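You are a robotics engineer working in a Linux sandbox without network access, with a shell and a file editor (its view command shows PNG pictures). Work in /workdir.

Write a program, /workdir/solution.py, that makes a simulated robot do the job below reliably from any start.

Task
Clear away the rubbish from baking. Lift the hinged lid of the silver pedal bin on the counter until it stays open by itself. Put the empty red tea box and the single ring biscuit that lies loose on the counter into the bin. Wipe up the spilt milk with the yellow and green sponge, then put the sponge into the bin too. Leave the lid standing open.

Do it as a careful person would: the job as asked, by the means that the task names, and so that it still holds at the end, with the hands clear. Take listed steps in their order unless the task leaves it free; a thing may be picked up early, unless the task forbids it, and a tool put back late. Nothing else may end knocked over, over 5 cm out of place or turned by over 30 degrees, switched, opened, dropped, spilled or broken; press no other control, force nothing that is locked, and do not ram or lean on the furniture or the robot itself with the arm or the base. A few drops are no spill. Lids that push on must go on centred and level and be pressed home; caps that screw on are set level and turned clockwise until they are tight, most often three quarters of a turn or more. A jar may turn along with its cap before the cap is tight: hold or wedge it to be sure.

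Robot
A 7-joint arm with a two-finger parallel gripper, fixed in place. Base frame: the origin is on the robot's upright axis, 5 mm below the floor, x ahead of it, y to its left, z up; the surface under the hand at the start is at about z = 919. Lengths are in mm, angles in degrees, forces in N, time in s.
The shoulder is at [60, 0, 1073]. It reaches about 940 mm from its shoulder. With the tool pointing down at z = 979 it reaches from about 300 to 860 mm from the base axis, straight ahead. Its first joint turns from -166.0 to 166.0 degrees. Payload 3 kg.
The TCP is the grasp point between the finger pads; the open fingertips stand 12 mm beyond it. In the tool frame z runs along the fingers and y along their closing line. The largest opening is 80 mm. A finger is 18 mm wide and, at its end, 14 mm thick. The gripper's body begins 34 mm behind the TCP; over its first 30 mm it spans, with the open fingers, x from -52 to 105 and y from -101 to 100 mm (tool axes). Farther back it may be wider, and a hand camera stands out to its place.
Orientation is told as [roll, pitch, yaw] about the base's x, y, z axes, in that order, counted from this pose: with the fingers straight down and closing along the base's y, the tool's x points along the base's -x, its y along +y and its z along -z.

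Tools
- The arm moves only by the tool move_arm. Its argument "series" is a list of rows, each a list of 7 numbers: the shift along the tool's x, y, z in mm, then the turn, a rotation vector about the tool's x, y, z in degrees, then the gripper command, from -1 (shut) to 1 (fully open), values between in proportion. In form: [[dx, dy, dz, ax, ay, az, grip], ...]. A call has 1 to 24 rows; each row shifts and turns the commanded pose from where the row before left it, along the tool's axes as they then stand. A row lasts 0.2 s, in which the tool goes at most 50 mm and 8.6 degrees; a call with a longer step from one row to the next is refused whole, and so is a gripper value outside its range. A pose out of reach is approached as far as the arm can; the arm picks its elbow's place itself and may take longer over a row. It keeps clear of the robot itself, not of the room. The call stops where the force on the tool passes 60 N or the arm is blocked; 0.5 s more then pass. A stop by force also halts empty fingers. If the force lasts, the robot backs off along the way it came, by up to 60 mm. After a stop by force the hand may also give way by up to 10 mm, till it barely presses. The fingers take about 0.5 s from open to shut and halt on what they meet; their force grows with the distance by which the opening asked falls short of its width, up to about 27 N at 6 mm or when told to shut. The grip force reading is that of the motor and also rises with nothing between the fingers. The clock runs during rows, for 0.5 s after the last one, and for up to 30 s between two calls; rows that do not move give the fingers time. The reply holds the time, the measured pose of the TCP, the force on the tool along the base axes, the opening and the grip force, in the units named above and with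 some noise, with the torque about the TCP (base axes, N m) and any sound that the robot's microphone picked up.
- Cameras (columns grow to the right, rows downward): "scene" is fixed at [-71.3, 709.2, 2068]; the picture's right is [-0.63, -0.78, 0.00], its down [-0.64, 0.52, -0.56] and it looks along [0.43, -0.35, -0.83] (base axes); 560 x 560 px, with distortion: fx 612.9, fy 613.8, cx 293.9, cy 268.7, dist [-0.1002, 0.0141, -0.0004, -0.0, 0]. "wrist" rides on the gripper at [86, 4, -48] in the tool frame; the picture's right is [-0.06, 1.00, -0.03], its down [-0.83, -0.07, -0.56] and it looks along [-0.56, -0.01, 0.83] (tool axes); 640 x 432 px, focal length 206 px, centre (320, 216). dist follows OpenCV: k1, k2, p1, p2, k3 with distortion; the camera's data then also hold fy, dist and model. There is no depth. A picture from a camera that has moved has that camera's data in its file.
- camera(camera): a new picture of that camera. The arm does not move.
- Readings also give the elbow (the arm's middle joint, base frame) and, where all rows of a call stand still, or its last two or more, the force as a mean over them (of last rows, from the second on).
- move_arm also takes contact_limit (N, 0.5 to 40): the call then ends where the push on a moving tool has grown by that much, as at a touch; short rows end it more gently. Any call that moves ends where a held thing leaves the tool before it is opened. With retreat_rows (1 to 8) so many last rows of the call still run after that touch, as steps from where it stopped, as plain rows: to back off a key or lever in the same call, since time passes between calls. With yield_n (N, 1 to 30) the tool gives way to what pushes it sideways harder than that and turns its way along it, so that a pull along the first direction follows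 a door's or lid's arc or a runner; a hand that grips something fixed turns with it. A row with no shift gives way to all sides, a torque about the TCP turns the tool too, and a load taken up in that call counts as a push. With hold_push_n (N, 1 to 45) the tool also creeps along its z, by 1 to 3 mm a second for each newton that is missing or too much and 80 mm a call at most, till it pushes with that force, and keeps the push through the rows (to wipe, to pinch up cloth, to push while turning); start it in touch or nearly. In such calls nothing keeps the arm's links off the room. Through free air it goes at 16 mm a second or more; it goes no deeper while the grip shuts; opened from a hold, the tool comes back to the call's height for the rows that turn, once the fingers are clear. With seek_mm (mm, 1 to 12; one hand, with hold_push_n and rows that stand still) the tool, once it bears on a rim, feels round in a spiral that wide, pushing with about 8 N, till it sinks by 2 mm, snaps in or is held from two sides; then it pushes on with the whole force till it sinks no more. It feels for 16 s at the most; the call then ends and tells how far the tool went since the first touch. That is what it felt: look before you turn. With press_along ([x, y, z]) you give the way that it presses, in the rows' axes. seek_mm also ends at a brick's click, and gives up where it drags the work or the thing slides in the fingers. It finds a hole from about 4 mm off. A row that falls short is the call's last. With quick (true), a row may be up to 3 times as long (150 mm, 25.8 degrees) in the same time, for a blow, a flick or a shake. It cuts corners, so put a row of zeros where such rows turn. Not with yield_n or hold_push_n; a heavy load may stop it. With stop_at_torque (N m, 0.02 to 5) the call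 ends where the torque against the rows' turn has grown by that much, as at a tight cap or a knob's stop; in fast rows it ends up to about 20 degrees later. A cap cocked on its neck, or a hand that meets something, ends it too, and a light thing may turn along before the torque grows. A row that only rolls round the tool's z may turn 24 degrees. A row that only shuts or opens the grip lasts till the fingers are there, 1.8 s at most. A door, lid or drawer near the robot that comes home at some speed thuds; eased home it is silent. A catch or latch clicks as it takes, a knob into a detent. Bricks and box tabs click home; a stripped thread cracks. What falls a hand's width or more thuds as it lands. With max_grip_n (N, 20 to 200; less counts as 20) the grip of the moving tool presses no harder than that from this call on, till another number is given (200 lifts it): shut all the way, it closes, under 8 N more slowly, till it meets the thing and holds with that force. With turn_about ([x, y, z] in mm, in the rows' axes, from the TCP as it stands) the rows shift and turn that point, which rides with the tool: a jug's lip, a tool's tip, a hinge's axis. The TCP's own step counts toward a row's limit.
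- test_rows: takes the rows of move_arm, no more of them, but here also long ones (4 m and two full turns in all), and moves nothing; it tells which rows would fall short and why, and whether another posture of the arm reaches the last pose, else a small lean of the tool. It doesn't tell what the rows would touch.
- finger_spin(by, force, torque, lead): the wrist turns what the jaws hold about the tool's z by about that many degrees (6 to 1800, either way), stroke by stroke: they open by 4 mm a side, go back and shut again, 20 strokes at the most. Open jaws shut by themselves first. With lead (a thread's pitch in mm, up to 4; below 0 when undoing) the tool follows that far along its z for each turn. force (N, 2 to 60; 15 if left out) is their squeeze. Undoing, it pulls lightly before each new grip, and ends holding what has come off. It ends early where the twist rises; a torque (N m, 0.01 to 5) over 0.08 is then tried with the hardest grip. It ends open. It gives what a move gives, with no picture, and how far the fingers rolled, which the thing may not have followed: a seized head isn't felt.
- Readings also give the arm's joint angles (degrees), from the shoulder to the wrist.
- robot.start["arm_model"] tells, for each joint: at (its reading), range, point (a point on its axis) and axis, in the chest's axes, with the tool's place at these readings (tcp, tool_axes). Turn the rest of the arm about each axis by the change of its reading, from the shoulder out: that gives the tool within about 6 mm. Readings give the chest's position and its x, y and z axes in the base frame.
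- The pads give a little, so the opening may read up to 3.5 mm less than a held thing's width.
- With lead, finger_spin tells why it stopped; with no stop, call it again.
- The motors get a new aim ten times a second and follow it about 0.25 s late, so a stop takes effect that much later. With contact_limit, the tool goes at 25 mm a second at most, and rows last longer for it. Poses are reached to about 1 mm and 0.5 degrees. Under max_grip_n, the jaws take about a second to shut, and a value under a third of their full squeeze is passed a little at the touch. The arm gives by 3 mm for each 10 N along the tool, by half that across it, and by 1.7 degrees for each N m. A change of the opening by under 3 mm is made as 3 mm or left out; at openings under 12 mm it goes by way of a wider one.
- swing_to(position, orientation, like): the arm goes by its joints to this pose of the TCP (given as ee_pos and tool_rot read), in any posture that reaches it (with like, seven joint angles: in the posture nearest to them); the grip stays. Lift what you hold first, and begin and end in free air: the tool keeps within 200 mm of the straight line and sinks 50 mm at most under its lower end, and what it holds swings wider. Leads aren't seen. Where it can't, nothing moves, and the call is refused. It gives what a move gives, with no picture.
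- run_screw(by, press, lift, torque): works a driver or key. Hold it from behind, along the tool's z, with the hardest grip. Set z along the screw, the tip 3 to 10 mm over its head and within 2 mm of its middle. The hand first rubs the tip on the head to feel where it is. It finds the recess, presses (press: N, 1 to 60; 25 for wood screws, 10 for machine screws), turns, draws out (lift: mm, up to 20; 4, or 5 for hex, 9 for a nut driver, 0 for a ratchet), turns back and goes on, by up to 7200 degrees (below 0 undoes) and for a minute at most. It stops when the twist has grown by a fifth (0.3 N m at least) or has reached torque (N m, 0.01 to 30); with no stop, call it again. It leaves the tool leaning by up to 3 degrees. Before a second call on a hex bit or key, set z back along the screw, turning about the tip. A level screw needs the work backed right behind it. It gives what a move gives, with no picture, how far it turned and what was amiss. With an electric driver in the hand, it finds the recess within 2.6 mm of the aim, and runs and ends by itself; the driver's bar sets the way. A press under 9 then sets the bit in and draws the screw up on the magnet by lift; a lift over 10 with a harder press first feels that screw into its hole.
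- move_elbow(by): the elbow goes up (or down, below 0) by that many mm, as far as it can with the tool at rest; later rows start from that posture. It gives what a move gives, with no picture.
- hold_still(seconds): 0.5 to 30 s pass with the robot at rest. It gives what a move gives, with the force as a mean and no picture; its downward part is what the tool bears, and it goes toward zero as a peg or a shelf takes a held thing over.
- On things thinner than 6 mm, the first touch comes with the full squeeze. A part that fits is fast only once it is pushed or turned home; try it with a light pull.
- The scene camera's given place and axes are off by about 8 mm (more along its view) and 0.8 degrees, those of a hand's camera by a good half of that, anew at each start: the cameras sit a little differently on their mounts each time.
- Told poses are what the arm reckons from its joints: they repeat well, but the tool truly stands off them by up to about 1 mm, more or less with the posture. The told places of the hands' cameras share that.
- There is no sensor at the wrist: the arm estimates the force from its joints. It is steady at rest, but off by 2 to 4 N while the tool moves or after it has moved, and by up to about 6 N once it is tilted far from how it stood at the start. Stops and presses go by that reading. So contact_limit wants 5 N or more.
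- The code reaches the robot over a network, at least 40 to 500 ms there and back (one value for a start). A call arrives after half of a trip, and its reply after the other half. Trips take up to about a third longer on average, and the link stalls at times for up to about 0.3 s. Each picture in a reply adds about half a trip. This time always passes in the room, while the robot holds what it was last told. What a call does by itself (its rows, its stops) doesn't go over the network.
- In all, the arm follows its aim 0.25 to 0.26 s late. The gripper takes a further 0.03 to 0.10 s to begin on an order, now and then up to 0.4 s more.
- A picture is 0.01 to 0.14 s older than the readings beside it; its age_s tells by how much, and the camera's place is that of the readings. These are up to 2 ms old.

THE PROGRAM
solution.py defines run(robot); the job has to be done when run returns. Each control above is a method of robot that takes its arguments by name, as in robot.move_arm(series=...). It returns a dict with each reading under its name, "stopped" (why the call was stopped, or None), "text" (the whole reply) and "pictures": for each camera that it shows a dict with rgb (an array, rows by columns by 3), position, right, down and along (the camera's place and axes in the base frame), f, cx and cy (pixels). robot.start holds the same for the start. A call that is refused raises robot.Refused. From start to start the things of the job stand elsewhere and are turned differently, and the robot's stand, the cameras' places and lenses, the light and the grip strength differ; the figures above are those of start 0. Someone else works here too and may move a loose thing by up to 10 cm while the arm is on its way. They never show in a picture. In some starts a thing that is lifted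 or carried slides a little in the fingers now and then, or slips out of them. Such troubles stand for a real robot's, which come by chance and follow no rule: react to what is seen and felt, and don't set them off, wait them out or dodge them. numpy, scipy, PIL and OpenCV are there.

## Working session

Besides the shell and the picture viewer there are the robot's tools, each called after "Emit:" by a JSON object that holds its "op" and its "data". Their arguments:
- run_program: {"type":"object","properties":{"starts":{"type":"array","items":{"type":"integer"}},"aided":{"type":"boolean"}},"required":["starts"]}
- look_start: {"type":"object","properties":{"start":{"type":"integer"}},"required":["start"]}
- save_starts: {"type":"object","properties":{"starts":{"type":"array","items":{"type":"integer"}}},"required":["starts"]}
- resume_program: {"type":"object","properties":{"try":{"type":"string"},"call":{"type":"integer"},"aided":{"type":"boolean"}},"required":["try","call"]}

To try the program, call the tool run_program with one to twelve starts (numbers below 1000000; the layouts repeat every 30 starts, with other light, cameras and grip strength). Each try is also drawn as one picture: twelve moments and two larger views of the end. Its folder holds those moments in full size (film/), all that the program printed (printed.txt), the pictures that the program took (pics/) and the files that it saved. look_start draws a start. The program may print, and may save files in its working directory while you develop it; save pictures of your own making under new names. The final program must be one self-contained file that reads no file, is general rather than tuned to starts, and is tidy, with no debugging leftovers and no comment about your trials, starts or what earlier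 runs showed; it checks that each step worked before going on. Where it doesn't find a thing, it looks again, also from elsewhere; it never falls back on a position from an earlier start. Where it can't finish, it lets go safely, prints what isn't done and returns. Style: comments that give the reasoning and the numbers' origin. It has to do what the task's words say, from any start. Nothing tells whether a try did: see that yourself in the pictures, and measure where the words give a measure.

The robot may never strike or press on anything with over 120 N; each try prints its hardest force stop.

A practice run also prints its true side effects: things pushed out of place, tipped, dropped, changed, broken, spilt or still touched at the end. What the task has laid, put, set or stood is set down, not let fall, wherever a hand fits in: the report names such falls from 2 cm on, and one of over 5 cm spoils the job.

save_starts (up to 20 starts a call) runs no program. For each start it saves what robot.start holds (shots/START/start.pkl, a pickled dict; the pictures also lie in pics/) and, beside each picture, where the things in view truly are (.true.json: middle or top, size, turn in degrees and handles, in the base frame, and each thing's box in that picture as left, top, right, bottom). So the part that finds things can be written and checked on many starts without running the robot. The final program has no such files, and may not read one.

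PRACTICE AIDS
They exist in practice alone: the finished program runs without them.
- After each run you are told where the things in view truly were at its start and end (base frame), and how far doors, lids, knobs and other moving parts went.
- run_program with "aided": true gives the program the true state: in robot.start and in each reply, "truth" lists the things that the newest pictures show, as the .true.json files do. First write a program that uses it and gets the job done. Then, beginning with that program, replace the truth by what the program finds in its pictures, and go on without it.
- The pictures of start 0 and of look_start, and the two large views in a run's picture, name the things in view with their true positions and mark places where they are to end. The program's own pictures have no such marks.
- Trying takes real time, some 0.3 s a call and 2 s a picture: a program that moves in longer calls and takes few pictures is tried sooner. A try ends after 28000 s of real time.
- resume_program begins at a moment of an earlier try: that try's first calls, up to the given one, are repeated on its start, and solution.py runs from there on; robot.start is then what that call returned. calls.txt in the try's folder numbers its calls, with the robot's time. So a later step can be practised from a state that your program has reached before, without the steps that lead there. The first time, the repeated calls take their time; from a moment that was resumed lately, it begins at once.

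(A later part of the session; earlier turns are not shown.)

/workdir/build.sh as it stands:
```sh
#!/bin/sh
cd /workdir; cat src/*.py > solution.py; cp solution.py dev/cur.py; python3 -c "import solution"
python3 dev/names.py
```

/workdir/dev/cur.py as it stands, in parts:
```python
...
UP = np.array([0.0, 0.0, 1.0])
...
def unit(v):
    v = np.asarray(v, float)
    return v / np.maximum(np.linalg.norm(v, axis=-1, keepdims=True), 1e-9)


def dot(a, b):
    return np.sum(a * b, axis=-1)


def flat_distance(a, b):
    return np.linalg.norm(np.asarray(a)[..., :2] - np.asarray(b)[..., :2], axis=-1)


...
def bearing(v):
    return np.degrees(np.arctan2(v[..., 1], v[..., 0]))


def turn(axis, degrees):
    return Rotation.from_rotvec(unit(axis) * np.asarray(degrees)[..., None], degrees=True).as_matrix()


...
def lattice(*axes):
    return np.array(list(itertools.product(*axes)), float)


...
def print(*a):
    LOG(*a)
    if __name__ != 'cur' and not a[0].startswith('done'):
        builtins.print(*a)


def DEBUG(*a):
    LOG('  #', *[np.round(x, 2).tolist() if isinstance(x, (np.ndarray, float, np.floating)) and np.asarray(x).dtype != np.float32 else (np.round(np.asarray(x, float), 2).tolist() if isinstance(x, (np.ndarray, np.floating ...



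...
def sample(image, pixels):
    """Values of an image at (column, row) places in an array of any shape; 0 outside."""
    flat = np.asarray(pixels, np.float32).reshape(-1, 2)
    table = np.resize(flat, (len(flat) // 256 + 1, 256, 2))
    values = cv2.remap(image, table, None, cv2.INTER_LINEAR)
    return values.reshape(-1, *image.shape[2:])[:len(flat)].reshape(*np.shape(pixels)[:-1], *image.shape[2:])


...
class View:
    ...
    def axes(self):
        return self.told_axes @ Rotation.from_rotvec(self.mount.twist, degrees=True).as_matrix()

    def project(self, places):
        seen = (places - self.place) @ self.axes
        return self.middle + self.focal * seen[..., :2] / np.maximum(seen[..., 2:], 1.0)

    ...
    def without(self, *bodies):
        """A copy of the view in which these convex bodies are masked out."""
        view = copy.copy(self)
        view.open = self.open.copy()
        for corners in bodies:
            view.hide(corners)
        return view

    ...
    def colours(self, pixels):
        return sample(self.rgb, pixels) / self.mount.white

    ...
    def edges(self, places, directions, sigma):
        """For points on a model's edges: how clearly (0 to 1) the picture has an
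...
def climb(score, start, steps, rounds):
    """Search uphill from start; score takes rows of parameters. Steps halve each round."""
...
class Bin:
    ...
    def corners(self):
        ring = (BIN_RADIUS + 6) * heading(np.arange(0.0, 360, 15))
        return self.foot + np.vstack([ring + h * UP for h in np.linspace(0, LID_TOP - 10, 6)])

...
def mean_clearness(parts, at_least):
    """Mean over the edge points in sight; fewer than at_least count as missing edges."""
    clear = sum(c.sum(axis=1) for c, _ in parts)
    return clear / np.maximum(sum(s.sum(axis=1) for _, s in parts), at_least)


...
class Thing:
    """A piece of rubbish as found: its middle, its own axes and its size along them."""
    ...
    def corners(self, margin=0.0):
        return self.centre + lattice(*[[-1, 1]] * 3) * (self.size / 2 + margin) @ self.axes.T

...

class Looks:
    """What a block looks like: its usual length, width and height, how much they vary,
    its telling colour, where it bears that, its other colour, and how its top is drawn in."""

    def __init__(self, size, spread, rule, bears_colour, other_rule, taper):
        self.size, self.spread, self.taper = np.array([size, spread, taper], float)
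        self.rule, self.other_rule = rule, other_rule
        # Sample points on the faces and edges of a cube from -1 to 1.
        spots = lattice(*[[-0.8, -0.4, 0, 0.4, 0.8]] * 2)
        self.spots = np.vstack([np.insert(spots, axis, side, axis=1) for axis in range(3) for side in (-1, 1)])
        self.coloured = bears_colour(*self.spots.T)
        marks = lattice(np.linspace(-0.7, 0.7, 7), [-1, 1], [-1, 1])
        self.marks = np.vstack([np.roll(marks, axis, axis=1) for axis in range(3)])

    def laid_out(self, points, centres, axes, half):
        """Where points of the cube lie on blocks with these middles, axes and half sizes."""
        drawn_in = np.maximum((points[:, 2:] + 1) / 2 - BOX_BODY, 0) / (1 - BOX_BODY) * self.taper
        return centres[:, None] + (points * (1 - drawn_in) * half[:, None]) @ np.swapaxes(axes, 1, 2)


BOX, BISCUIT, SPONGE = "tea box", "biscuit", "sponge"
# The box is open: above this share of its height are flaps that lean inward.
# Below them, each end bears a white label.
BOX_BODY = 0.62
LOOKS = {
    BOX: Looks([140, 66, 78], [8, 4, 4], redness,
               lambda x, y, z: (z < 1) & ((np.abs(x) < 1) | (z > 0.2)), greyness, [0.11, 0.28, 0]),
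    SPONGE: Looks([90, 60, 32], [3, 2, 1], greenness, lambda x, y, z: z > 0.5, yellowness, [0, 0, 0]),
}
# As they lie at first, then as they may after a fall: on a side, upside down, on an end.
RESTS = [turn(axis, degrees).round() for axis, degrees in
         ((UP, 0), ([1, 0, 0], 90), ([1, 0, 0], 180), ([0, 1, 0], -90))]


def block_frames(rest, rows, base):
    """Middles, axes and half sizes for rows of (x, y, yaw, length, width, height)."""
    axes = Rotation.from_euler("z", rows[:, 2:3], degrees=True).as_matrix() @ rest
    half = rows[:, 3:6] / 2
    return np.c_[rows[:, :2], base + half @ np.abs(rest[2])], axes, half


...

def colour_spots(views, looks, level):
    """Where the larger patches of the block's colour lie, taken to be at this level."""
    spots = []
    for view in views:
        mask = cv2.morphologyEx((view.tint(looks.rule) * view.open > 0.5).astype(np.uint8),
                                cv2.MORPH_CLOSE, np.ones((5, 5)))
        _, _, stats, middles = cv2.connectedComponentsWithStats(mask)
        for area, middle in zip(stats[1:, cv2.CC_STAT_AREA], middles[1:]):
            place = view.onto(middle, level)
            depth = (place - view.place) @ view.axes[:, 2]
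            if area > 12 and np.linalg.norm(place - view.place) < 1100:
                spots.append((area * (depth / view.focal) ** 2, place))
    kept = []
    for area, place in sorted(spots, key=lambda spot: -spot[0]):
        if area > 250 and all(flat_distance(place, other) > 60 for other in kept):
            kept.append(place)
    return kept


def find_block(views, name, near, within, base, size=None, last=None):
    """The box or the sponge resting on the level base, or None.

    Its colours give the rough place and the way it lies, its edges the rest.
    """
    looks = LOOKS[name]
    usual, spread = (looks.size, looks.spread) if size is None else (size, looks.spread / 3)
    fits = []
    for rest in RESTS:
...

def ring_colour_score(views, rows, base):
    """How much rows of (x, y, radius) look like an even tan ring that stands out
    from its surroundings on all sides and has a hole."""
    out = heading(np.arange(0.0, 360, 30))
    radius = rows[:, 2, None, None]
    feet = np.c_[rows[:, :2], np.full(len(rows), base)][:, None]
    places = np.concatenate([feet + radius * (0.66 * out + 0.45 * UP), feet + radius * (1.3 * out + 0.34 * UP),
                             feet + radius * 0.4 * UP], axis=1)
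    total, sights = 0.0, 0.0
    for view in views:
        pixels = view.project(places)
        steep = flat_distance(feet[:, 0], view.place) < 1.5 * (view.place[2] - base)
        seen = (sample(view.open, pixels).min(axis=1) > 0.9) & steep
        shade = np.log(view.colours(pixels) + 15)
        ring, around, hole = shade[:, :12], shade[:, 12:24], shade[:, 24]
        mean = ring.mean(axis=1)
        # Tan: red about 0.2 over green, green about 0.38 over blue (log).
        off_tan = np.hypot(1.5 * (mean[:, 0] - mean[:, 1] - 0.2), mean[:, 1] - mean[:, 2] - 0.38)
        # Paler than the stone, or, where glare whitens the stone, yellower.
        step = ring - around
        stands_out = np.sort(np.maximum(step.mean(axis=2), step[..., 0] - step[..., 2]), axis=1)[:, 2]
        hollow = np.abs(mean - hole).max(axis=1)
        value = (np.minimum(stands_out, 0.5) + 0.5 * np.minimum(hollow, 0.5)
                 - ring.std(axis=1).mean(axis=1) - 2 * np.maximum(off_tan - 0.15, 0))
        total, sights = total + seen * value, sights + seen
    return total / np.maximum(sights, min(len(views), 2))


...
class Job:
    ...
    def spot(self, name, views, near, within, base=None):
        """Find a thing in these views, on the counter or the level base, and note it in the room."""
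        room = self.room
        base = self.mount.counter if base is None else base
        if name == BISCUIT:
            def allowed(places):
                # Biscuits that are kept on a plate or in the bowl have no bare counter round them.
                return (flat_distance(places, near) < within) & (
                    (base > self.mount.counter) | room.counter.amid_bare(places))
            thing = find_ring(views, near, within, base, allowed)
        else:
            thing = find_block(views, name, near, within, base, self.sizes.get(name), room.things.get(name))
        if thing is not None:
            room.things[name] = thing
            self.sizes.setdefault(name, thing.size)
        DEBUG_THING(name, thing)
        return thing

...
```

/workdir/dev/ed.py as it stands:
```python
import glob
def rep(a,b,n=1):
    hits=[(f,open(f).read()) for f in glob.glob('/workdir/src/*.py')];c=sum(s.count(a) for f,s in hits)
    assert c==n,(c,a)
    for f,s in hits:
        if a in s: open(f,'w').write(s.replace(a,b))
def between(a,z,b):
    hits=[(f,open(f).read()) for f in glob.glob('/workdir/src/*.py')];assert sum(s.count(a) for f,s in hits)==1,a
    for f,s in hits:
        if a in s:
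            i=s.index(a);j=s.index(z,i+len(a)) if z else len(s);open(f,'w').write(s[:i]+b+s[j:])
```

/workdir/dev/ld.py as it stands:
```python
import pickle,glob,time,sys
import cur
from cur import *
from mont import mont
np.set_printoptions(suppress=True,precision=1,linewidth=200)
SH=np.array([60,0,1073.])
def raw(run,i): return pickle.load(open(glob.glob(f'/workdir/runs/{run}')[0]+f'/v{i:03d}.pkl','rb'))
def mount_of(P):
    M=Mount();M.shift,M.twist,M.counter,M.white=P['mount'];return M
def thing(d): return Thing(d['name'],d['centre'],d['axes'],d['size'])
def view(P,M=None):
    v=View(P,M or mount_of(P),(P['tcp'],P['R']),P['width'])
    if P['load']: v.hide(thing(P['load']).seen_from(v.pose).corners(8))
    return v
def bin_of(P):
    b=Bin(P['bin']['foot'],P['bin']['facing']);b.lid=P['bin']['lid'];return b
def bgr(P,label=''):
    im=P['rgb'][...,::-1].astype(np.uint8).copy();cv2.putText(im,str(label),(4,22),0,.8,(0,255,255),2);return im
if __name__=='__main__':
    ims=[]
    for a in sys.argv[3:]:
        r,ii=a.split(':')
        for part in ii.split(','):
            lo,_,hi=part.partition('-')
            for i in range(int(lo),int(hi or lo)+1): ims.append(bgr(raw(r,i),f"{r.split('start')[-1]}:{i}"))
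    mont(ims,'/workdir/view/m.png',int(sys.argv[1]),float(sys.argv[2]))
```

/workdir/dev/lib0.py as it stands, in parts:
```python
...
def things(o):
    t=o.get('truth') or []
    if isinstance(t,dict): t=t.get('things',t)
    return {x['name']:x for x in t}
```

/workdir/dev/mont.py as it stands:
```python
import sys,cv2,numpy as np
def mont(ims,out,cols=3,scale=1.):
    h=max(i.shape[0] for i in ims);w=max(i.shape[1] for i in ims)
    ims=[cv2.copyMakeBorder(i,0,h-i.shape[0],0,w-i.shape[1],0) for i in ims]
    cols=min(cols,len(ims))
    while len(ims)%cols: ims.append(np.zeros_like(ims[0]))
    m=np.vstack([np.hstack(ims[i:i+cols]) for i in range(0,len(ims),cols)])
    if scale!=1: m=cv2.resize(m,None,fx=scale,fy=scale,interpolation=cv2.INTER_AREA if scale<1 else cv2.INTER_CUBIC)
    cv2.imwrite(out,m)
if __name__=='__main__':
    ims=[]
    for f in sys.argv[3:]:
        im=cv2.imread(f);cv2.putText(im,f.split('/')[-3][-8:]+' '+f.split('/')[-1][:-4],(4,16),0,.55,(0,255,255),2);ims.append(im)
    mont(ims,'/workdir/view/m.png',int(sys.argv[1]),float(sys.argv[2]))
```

View /workdir/view/m.png

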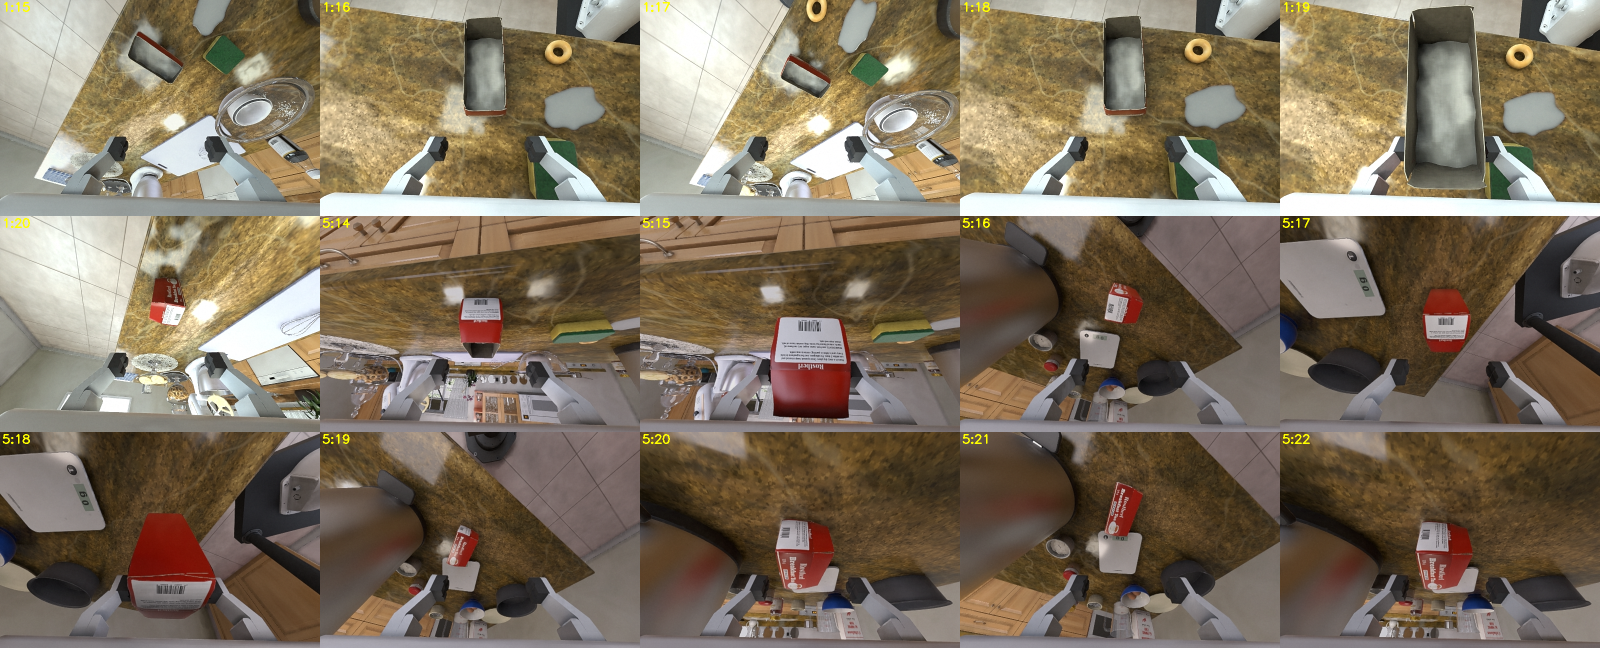

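```bash
cd /workdir/dev && cat > t12.py <<'E'
from ld import *
ims=[]
def wire(v,th,im,S,x0,y0,col):
    L=LOOKS[th.name]
    t=np.linspace(-1,1,21);m=lattice(t,[-1,1],[-1,1]);pts=np.vstack([np.roll(m,a,axis=1) for a in range(3)])
    px=v.project(L.laid_out(pts,th.centre[None],th.axes[None],th.size[None]/2)[0])
    for p in px: cv2.circle(im,(int((p[0]+.5-x0)*S),int((p[1]+.5-y0)*S)),1,col,-1)
def crop(v,th,W=400):
    px=v.project(th.corners(6));lo,hi=px.min(0),px.max(0);c=(lo+hi)/2;h=(hi-lo).max()/2
    x0,y0=(c-h).astype(int);S=W/(2*h)
    im=cv2.warpAffine(v.rgb[...,::-1].astype(np.uint8),np.array([[S,0,(-x0+.5)*S-.5],[0,S,(-y0+.5)*S-.5]]),(W,W),flags=cv2.INTER_CUBIC)
    return im,S,x0,y0
if __name__=='__main__':
  for r,i in [('022_start0',13),('022_start0',14),('022_start0',15),('024_start1',17),('024_start1',18),('024_start1',19),('024_start5',13),('024_start5',15),('024_start2',13),('024_start2',14),('024_start3',13),('024_start3',14)]:
    P=raw(r,i);v=view(P);t=P['truth']['tea box'];th=Thing(BOX,np.array(t['centre']),turn(UP,t['yaw']),np.array(t['size']))
    im,S,x0,y0=crop(v,th);wire(v,th,im,S,x0,y0,(0,255,0));ims.append(im)
  print(t)
  mont(ims,'/workdir/view/m.png',4,1)
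E
python3 t12.py
```

```text
{'name': 'tea box', 'centre': [584.0, 97.0, 955.0], 'size': [144.0, 68.0, 84.0], 'yaw': 169.0, 'tilt': 0, 'foot_top_z': [913.0, 997.0]}
```

View /workdir/view/m.png

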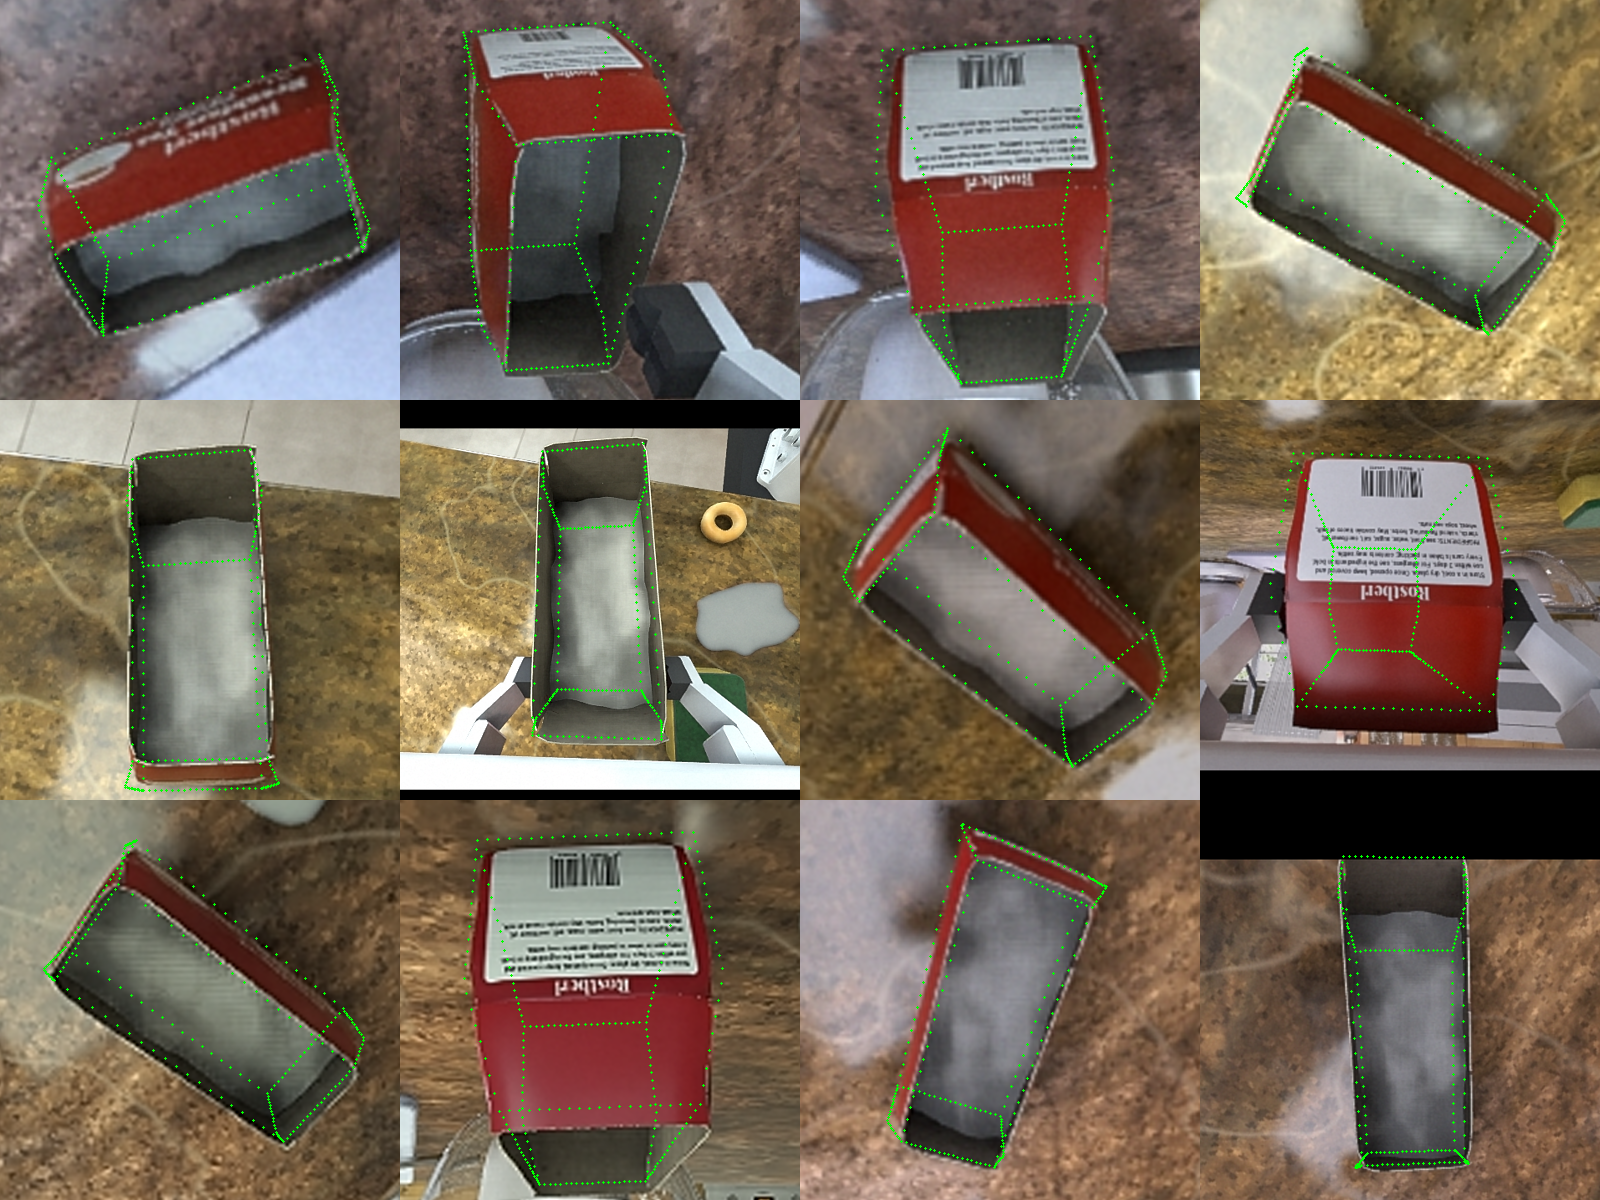

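```bash
cd /workdir && ls runs | tail -8
cd dev && cat > t13.py <<'E'
from ld import *
import os
D=[]
for r in ['022_start0']+[f'024_start{i}' for i in range(1,7)]:
    n=len(glob.glob(f'/workdir/runs/{r}/v*.pkl'));M=mount_of(raw(r,12))
    for i in range(1,min(n,19)):
        P=raw(r,i);t=P['truth'].get('tea box')
        if not t or t['tilt']!=0 or P['load']: continue
        v=view(P,M);c=np.array(t['centre']);px=v.project(c)
        if sample(v.open,px[None])[0]<1 or np.linalg.norm(c-v.place)>450: continue
        D.append((v,c,turn(UP,t['yaw']),np.array(t['size'])/2))
print(len(D))
tt=np.linspace(-.7,.7,7)
def ring(sx,sy,z,which):
    pts=[];dirs=[];nr=[]
    for s in(-1,1):
        if which=='long': pts+=[[a*sx,s*sy,z] for a in tt];dirs+=[[1,0,0]]*7;nr+=[[0,s,0]]*7
        else: pts+=[[s*sx,a*sy,z] for a in tt];dirs+=[[0,1,0]]*7;nr+=[[s,0,0]]*7
    return np.array(pts),np.array(dirs,float),np.array(nr,float)
def sc(p,d,n,top=False):
    a=b=0
    for v,c,R,h in D:
        pl=c+(p*h)@R.T;f=(dot(unit(v.place-pl),n@R.T)>0.1)|top
        cl,se=v.edges(pl,d@R.T,0.8);a+=(cl*f).sum();b+=(se*f).sum()
    return a/b
np.set_printoptions(precision=2)
S=np.arange(.7,1.061,.02);print(S)
print('foot y',np.array([sc(*ring(.95,s,-1,'long')) for s in S]))
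print('foot x',np.array([sc(*ring(s,.9,-1,'end')) for s in S]))
for z in(.9,.95,1,1.05):
  print(z,'top y',np.array([sc(*ring(.9,s,z,'long'),True) for s in S]))
for z in(.9,.95,1,1.05):
  print(z,'top x',np.array([sc(*ring(s,.75,z,'end'),True) for s in S]))
Z=np.arange(-.1,.41,.03);print(Z);print('label top',np.array([sc(*ring(1,.8,z,'end')) for z in Z]))
for z in(-.8,-.4,0,.2,.5,.8):
  out=[]
  for s in S:
    p=lattice([-1,1],[-s,s],[z-.05,z,z+.05]);p[:,0]*=np.interp(z,[-1,.24,1],[.98,1,.9]);out.append(sc(p,0*p+UP,np.sign(p)*[1,0,0]))
  print(z,'vert',np.array(out))
E
python3 t13.py
```

```text
021_start0
022_start0
024_start1
024_start2
024_start3
024_start4
024_start5
024_start6
32
[0.7  0.72 0.74 0.76 0.78 0.8  0.82 0.84 0.86 0.88 0.9  0.92 0.94 0.96 0.98 1.   1.02 1.04 1.06]
foot y [0.32 0.32 0.33 0.35 0.37 0.38 0.38 0.39 0.37 0.39 0.39 0.39 0.38 0.36 0.31 0.24 0.23 0.2  0.16]
foot x [0.22 0.19 0.15 0.16 0.18 0.22 0.25 0.18 0.19 0.21 0.29 0.32 0.29 0.5  0.64 0.53 0.24 0.17 0.15]
0.9 top y [0.3  0.35 0.42 0.46 0.47 0.47 0.44 0.4  0.33 0.28 0.24 0.22 0.2  0.18 0.16 0.15 0.13 0.13 0.13]
0.95 top y [0.34 0.42 0.49 0.53 0.52 0.49 0.46 0.43 0.37 0.31 0.26 0.2  0.16 0.14 0.13 0.12 0.12 0.12 0.11]
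1 top y [0.38 0.45 0.52 0.55 0.56 0.56 0.51 0.43 0.35 0.29 0.23 0.18 0.14 0.11 0.1  0.1  0.1  0.09 0.09]
1.05 top y [0.4  0.46 0.51 0.53 0.54 0.52 0.47 0.39 0.33 0.27 0.21 0.17 0.13 0.1  0.09 0.09 0.09 0.1  0.1 ]
0.9 top x [0.1  0.1  0.1  0.11 0.12 0.14 0.14 0.17 0.22 0.26 0.31 0.35 0.34 0.29 0.25 0.22 0.18 0.14 0.13]
0.95 top x [0.11 0.11 0.11 0.12 0.14 0.15 0.16 0.18 0.21 0.28 0.35 0.44 0.42 0.33 0.24 0.22 0.18 0.17 0.17]
1 top x [0.09 0.09 0.1  0.13 0.14 0.15 0.18 0.22 0.27 0.35 0.47 0.55 0.52 0.35 0.24 0.22 0.19 0.17 0.16]
1.05 top x [0.11 0.12 0.14 0.16 0.17 0.19 0.21 0.25 0.33 0.43 0.51 0.55 0.5  0.35 0.25 0.22 0.2  0.17 0.14]
[-0.1  -0.07 -0.04 -0.01  0.02  0.05  0.08  0.11  0.14  0.17  0.2   0.23  0.26  0.29  0.32  0.35  0.38]
label top [0.25 0.16 0.12 0.11 0.15 0.2  0.26 0.45 0.56 0.66 0.63 0.58 0.55 0.53 0.47 0.43 0.37]
-0.8 vert [0.08 0.1  0.12 0.18 0.28 0.45 0.6  0.64 0.57 0.55 0.49 0.4  0.32 0.25 0.17 0.14 0.13 0.12 0.11]
-0.4 vert [0.16 0.19 0.22 0.33 0.48 0.63 0.75 0.81 0.77 0.65 0.62 0.61 0.57 0.5  0.33 0.22 0.16 0.11 0.09]
0 vert [0.11 0.12 0.13 0.22 0.39 0.56 0.66 0.68 0.61 0.55 0.51 0.42 0.41 0.35 0.25 0.2  0.18 0.17 0.15]
0.2 vert [0.02 0.01 0.03 0.04 0.05 0.1  0.18 0.27 0.34 0.39 0.37 0.31 0.26 0.21 0.17 0.14 0.14 0.15 0.18]
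0.5 vert [0.13 0.12 0.14 0.15 0.17 0.2  0.24 0.27 0.23 0.2  0.16 0.12 0.13 0.12 0.09 0.08 0.07 0.06 0.06]
0.8 vert [0.26 0.31 0.34 0.33 0.33 0.3  0.3  0.28 0.24 0.2  0.17 0.13 0.11 0.11 0.1  0.11 0.12 0.09 0.06]
```

```bash
cd /workdir/dev && cat > t14.py <<'E'
from ld import *
import io,contextlib
name=sys.argv[1];pat=sys.argv[2:]
name={'box':BOX,'sponge':SPONGE}[name];E=[]
for r in sorted(x.split('/')[-1] for p in pat for x in glob.glob('/workdir/runs/'+p)):
    log=open(f'/workdir/runs/{r}/log.txt').read().split('\n');M=mount_of(raw(r,12));i=0;done=set()
    for l in log:
        if l.startswith('  # view'): i=int(l.split()[2])
        if l.startswith('  # ERR '+name) and i>10 and i not in done:
            done.add(i);P=raw(r,i);t=P['truth'][name];b=bin_of(P);c=np.array(t['centre']);v=view(P,M);base=M.counter
            if flat_distance(c,b.foot)<120:
                if name!=BOX: continue
                base+=24;V=[view(raw(r,i-1),M),v]
            else: V=[v.without(b.corners())]
            t0=time.time()
            with contextlib.redirect_stdout(io.StringIO()) as o: th=find_block(V,name,c+[20,20,0],200,base)
            if th is None: print(r,i,'NONE',o.getvalue().strip());continue
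            e=np.r_[th.centre-c,th.size-t.get('size',[90,60,32]),(bearing(th.axes[:,0])-t.get('yaw',0)+90)%180-90 if t.get('tilt')==0 else 0];E.append(e)
            if np.abs(e[:3]).max()>3 or abs(e[6])>2: print(r,i,e,th.upright,t.get('tilt'),o.getvalue().strip().split(']',1)[1],round(time.time()-t0,2))
E=np.array(E);print(len(E),np.median(E,0),np.sqrt((np.clip(E,-10,10)**2).mean(0)))
E
python3 t14.py box '024*' | tail -1
python3 - <<'E'
from ed import *
between('class Looks:','# As they lie at first','''class Looks:
    """What a block looks like, as points on its faces and edges, in shares of its half sizes.

    profile gives a corner of each of its level sections, from the foot up. The
    first of the two rules rates its telling colour, which it has where
    bears_colour says so; the second rates the rest. The colour changes at the
    height border, and round the label, if the ends bear one.
    """

    def __init__(self, size, profile, rules, bears_colour, border, label=None):
        self.size = np.array(size, float)
        self.rule, self.other_rule = rules
        rings = np.array(profile, float)[:, None] * [[1, 1, 1], [-1, 1, 1], [-1, -1, 1], [1, -1, 1]]
        faces = [rings[0, ::-1], rings[-1]] + [np.array([low[i - 1], low[i], high[i], high[i - 1]])
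                                               for low, high in zip(rings, rings[1:]) for i in range(4)]
        u, v = lattice(*[np.arange(0.125, 1, 0.25)] * 2).T
        self.spots = np.vstack([np.c_[(1 - u) * (1 - v), u * (1 - v), u * v, (1 - u) * v] @ face for face in faces])
        self.areas = np.repeat([self._area(face) / len(u) for face in faces], len(u), axis=0)
        self.coloured = bears_colour(*self.spots.T)
        if label is not None:
            faces += [np.array(label), np.array(label) * [-1, -1, 1]]
        beside = {}
        for face in faces:
            for ends in zip(map(tuple, face), map(tuple, np.roll(face, 1, axis=0))):
                beside.setdefault(tuple(sorted(ends)), []).append(unit(self._area(face)))
        marks = []
        for (a, b), normals in beside.items():
            run = np.subtract(b, a) * self.size / 2
            marks += [(point, unit(run), normals[0], normals[-1])
                      for point in np.linspace(a, b, int(np.linalg.norm(run) / 14) + 3)[1:-1]]
        self.marks, self.runs, *self.normals = map(np.array, zip(*marks))
        self.on_border = np.isclose(self.marks[:, 2], border)

    def _area(self, face):
        """The face's area as a vector that points outward."""
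        a, b, c, d = face * self.size / 2
        return np.cross(c - a, d - b) / 2


BOX, BISCUIT, SPONGE = "tea box", "biscuit", "sponge"
# Shapes as measured in close pictures. The box bulges a little and is open:
# its top third is flaps that lean inward. The sponge's top quarter is the scourer.
LOOKS = {
    BOX: Looks([140, 66, 78], [[0.98, 0.9, -1], [1, 0.97, 0.3], [0.925, 0.78, 1]], (redness, greyness),
               lambda x, y, z: (z < 0.99) & ((np.abs(x) < 0.9) | (z > 0.3)), border=1,
               label=[[0.98, -0.83, -0.96], [0.98, 0.83, -0.96], [1, 0.84, 0.17], [1, -0.84, 0.17]]),
    SPONGE: Looks([91, 61, 32], [[1, 1, -1], [1, 1, 0.5], [1, 1, 1]], (greenness, yellowness),
                  lambda x, y, z: z > 0.5, border=0.5),
}
''')
between('def block_frames','def colour_spots','''def block_frames(looks, rest, rows, base):
    """Middles, axes and half sizes for rows of (x, y, yaw, length, height)."""
    axes = Rotation.from_euler("z", rows[:, 2:3], degrees=True).as_matrix() @ rest
    half = rows[:, [3, 3, 4]] * looks.size / looks.size[[0, 0, 2]] / 2
    return np.c_[rows[:, :2], base + half @ np.abs(rest[2])][:, None], axes, half[:, None]


def colour_score(views, looks, centres, axes, half):
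    """Area in the pictures that has the block's colour where these blocks would
    show it, less a share of what disagrees; in units of a block's largest face."""
    places = centres + (looks.spots * half) @ np.swapaxes(axes, 1, 2)
    total, sights = 0.0, 0.0
    for view in views:
        pixels = view.project(places)
        seen, tint = sample(view.open, pixels), sample(view.tint(looks.rule), pixels)
        other = sample(view.tint(looks.other_rule), pixels)
        shown = seen * np.maximum(dot(unit(view.place - places) @ axes, looks.areas), 0)
        total = total + np.sum(shown * np.where(looks.coloured, tint - 0.25, 0.5 * (other - 0.25 - tint)), axis=1)
        sights = sights + seen.mean(axis=1)
    return total / np.maximum(sights, min(len(views), 2)) / (looks.size.prod() / looks.size.min())


def edge_score(views, looks, centres, axes, half, sigma):
    """Mean clearness of the blocks' outlines, and of the borders in sight between their colours."""
    places = centres + (looks.marks * half) @ np.swapaxes(axes, 1, 2)
    directions = looks.runs @ np.swapaxes(axes, 1, 2)
    parts = []
    for view in views:
        to_camera = (view.place - places) @ axes
        one, other = (dot(to_camera, normals) > 0 for normals in looks.normals)
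        shows = np.where(looks.on_border, one | other, one ^ other)
        clear, seen = view.edges(places, directions, sigma)
        parts.append((clear * shows, seen * shows))
    return mean_clearness(parts, 30)


''')
between('def find_block','def ring_colour_score','''def find_block(views, name, near, within, base, last=None):
    """The box or the sponge resting on the level base, or None.

    Its colours give the rough place and the way it lies, its edges the rest.
    """
    looks = LOOKS[name]
    # Sizes vary by some percent; once seen, they are known to about one.
    usual, spread = (looks.size, 0.05) if last is None else (last.size, 0.012)
    sizes = usual[[0, 2]]
    fits = []
    for rest in RESTS:
        def by_colour(rows):
            return colour_score(views, looks, *block_frames(looks, rest, rows, base))

        def score(rows, sigma):
            oddness = np.sum(((rows[:, 3:] / sizes - 1) / spread) ** 2, axis=1)
            return (edge_score(views, looks, *block_frames(looks, rest, rows, base), sigma)
                    + 0.6 * by_colour(rows) - 0.003 * oddness - (flat_distance(rows, near) > within))
        spots = [spot for spot in colour_spots(views, looks, base + 0.7 * usual @ np.abs(rest[2]))
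                 if flat_distance(spot, near) < within + 40][:3]
        starts = []
        if spots:
            around = lattice(*[range(-48, 49, 12)] * 2, range(0, 180 if rest[2, 2] else 360, 20), *sizes[:, None])
            rows = np.vstack([around + [*spot[:2], 0, 0, 0] for spot in spots])
            rows = rows[np.argsort(-by_colour(rows))[:150]]
            starts += list(rows[np.argsort(-score(rows, 3.0))[:3]])
        # From straight above, the open box shows no red: also start from where it
        # was last. Either block looks the same after half a turn about its height.
        if last is not None:
            starts += [[*last.centre[:2], bearing(axes @ rest[0]), *sizes]
                       for axes in (last.axes, last.axes * [-1, -1, 1]) if axes[2] @ rest[2] > 0.9][:1]
        for row in starts:
            row, _ = climb(lambda close: score(close, 2.0), row, [4, 4, 4, *sizes * spread / 2], 2)
            row, value = climb(lambda close: score(close, 1.0), row, [1, 1, 1, *sizes * spread / 4], 2)
            fits.append((value, by_colour(row[None])[0], row, rest))
    if not fits:
        return None
    value, colour, row, rest = max(fits, key=lambda fit: fit[0])
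    DEBUG(name, row, value, colour, np.array([max([0] + [f[0] for f in fits if f[3] is r]) for r in RESTS]))
    if value < 0.35 or colour < 0.05:
        return None
    centres, axes, half = block_frames(looks, rest, row[None], base)
    return Thing(name, centres[0, 0], axes[0], 2 * half[0, 0])


''')
rep('base, self.sizes.get(name), room.things.get(name))','base, room.things.get(name))')
E
cd ..; ./build.sh; cd dev; python3 t14.py box '024*'; python3 t14.py sponge '024*'
```

```text
34 [ 0.3  0.9 -2.1 -5.  -3.5  2.5  0. ] [4.2 3.4 3.2 6.8 4.9 4.6 0.5]
024_start1 14 NONE 
024_start1 15 [ 0.3  3.2  2.7 -6.5 -3.3  8.9  0.5] 2 0  0.89 0.23 [0.89, 0.43, 0.63, 0.39] 0.57
024_start1 16 NONE 
024_start1 18 NONE 
024_start1 20 [  2.4  -5.9  -6.3 -10.   -5.    3.5   0. ] 0 90  0.8 0.33 [0.36, 0.7, 0.56, 0.8] 0.6
024_start2 14 [ -1.8  -3.9   3.7 -11.4  -5.1   3.8   0.5] 2 0  0.75 0.13 [0.75, 0.67, 0.33, 0.24] 0.51
024_start2 16 [-0.2  3.9 -2.2 -7.  -3.  -4.5  0. ] 0 90  0.64 0.19 [0.33, 0.58, 0.61, 0.64] 0.56
024_start2 17 [ 26.1  -4.8 -38.3 -15.8  -7.1 -16.2   0. ] 2 90  0.56 0.21 [0.49, 0.55, 0.56, 0.54] 0.53
024_start2 23 [ 0.8  7.4  0.  -2.6 -0.9 -9.9  0. ] 0 90  0.61 0.13 [0.44, 0.46, 0.36, 0.61] 1.15
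024_start3 13 [-1.9  1.  -4.1 -1.4 -0.8 -8.   1. ] 2 0  0.65 0.23 [0.65, 0.22, 0.46, 0.39] 0.49
024_start3 14 NONE 
024_start3 17 [ -2.9  12.4  -6.5 -12.8  -6.1 -18.7   0. ] 0 90  0.77 0.26 [0.56, 0.38, 0.41, 0.77] 0.57
024_start3 23 [-19.2  32.9 -43.1 -20.6  -9.8   3.3   0. ] 1 90  0.52 0.14 [0.47, 0.52, 0.34, 0.52] 0.97
024_start4 13 [-4.7  0.1  1.4 -7.6 -3.5  4.8  0.5] 2 0  0.73 0.19 [0.73, 0.38, 0.46, 0.31] 0.5
024_start4 14 [ -6.3  -4.3   0.7 -14.6  -6.8   3.4   0. ] 2 0  0.85 0.2 [0.85, 0.34, 0.44, 0.2] 0.47
024_start4 16 [ 1.1  3.3 -3.  -5.  -2.3 -0.   0. ] 0 90  0.68 0.12 [0.35, 0.53, 0.39, 0.68] 0.51
024_start5 13 [-4.6  0.1 -0.  -6.4 -2.8  0.6  0. ] 2 0  0.77 0.27 [0.77, 0.4, 0.43, 0.42] 0.52
024_start5 14 [ -6.4  -2.7   1.7 -13.4  -6.1   4.    1. ] 2 0  0.83 0.16 [0.83, 0.42, 0.29, 0.0] 0.36
024_start5 17 [-30.   -7.  -35.8 -17.8  -8.1   5.    0. ] 2 90  0.63 0.33 [0.63, 0.42, 0.42, 0.62] 0.47
024_start5 20 [-0.6  3.7 -1.  -5.5 -2.3  4.5  0. ] 1 90  0.77 0.2 [0.34, 0.77, 0.47, 0.47] 0.49
024_start5 22 [-0.4  3.8 -1.  -5.5 -2.3  4.   0. ] 1 90  0.78 0.2 [0.42, 0.78, 0.44, 0.31] 0.46
024_start5 24 [-4.7 -2.4  0.7  1.5  1.   0.1  0. ] 1 90  0.81 0.45 [0.46, 0.81, 0.59, 0.28] 0.45
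024_start6 16 [ 3.4 -4.  -2.7 -6.4 -3.1  4.   0. ] 0 90  0.8 0.3 [0.36, 0.48, 0.43, 0.8] 0.51
34 [-0.9  0.3 -1.4 -5.5 -2.3  2.3  0. ] [4.  3.9 3.8 6.5 3.9 5.  0.4]
8 [-0.8  0.1  0.2  1.3  1.2  0.5  0. ] [1.3 1.1 1.  1.7 1.4 1.8 0. ]
```

```bash
cd /workdir/dev && python3 - <<'E'
from ed import *
rep('''    return total / np.maximum(sights, min(len(views), 2)) / (looks.size.prod() / looks.size.min())
''','''    growth = np.prod(2 * half[:, 0] / looks.size, axis=1) ** (2 / 3)
    return growth * total / np.maximum(sights, min(len(views), 2)) / (looks.size.prod() / looks.size.min())
''')
E
cd ..; ./build.sh; cd dev; cat > t15.py <<'E'
from ld import *
import io,contextlib
for r in sorted(x.split('/')[-1] for p in sys.argv[1:] for x in glob.glob('/workdir/runs/'+p)):
    P=raw(r,12);M=mount_of(P);b=bin_of(P);V=[view(raw(r,i),M).without(b.corners()) for i in range(1,11)];t=P['truth'][BOX]
    out=[r]
    for W in(V,V+[view(raw(r,13),M)]):
        with contextlib.redirect_stdout(io.StringIO()) as o: th=find_block(W,BOX,SH,1000,M.counter)
        out+=[th.centre-t['centre'],th.size-t['size']]
    print(*out)
E
python3 t15.py '022*' '024*'; python3 t14.py box '024*' | tail -1
```

```text
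022_start0 [-1.4 -0.   0.7] [-4.  -1.6  1. ] [-1.9 -1.   0.7] [-4.9 -2.   1. ]
024_start1 [ 1.5  2.6 -1.2] [-5.6 -2.9  1. ] [ 2.   1.1 -2.2] [-5.6 -2.9 -0.9]
024_start2 [ 0.3 -0.7  1.7] [-2.6 -0.9 -0.1] [-0.2 -0.2  2. ] [-2.6 -0.9  0.3]
024_start3 [-3.3  0.2  0.3] [-4.9 -2.4  0.8] [-3.3  0.2  0.3] [-4.9 -2.4  0.8]
024_start4 [-2.4 -0.5 -0.3] [-2.4 -1.1  1.4] [-2.4 -0.5 -0.3] [-2.4 -1.1  1.4]
024_start5 [-2.   0.6 -0. ] [-2.9 -1.1  0.6] [-2.   1.1  0.2] [-3.8 -1.5  1.1]
024_start6 [-2.9  2.1  0.3] [-4.6 -2.2  1.6] [-1.4  2.1  1. ] [-2.9 -1.4  3. ]
34 [-0.7  0.5 -1.  -5.5 -2.3  2.4  0. ] [3.5 4.2 3.4 6.2 3.4 4.8 0.4]
```

```bash
cd /workdir/dev && cat > t16.py <<'E'
from ld import *
D=[];L=LOOKS[BOX]
def sc(L,d,s=1.0):
    v,c,R,h=d;a=(c[None,None],R[None],h[None,None]);return np.array([edge_score([v],L,*a,s)[0],colour_score([v],L,*a)[0]])
for r in ['022_start0']+[f'024_start{i}' for i in range(1,7)]:
    n=len(glob.glob(f'/workdir/runs/{r}/v*.pkl'));M=mount_of(raw(r,12))
    for i in range(1,min(n,25)):
        P=raw(r,i);t=P['truth'].get('tea box')
        if not t or t['tilt'] not in(0,90) or P['load']: continue
        v=view(P,M);c=np.array(t['centre']);px=v.project(c);h=np.array(t['size'])/2
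        if sample(v.open,px[None])[0]<1 or np.linalg.norm(c-v.place)>520: continue
        if t['tilt']==0: R=turn(UP,t['yaw'])
        else:
            rest=RESTS[3] if np.diff(t['foot_top_z'])[0]>110 else RESTS[1]
            Y=np.arange(0,360,1.);A=turn(UP,Y)@rest;a=(np.tile(c,(360,1,1)),A,np.tile(h,(360,1,1)))
            R=A[np.argmax(edge_score([v],L,*a,1.)+.6*colour_score([v],L,*a))]
        D.append((v,c,R,h));v.tag=(r,i)
print(len(D))
def mk(p):
    return Looks([140,66,78],[[p[0],p[1],-1],[p[2],p[3],p[4]],[p[5],p[6],p[7]]],(redness,greyness),lambda x,y,z:(z<p[7]-.01)&((np.abs(x)<.9)|(z>p[4])),p[7],[[p[0],-p[8],p[11]],[p[0],p[8],p[11]],[p[2],p[9],p[10]],[p[2],-p[9],p[10]]])
if __name__=='__main__':
  p=np.array([.98,.9,1,.97,.3,.925,.78,1,.83,.84,.17,-.96]);np.set_printoptions(precision=3)
  def f(p): L=mk(p);return np.mean([sc(L,d) for d in D],0)
  for k in(.94,.96,.98,1,1.02): print(k,np.mean([sc(L,(v,c,R,h*[k,k,1])) for v,c,R,h in D],0))
  best=f(p)[0]
  for st in(.02,.02,.01,.01):
    for k in range(12):
        for s in(-1,1):
            while 1:
                q=p.copy();q[k]+=s*st;x=f(q)[0]
                if x>best and abs(q[k]-[.98,.9,1,.97,.3,.925,.78,1,.83,.84,.17,-.96][k])<.081: best,p=x,q
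                else: break
    print(best,p)
E
python3 t16.py
```

```text
68
0.94 [0.404 0.199]
0.96 [0.424 0.207]
0.98 [0.444 0.214]
1 [0.444 0.218]
1.02 [0.407 0.219]
0.4635877804008915 [ 0.96   0.9    0.94   0.95   0.3    0.925  0.78   1.     0.83   0.84   0.17  -0.96 ]
0.4714354820385137 [ 0.98   0.9    0.94   0.95   0.3    0.925  0.78   1.     0.83   0.84   0.17  -0.96 ]
0.47367554727722616 [ 0.98   0.9    0.94   0.94   0.3    0.925  0.78   1.01   0.83   0.84   0.17  -0.96 ]
0.4754954341470319 [ 0.98   0.9    0.94   0.94   0.28   0.925  0.78   1.01   0.83   0.84   0.17  -0.96 ]
```

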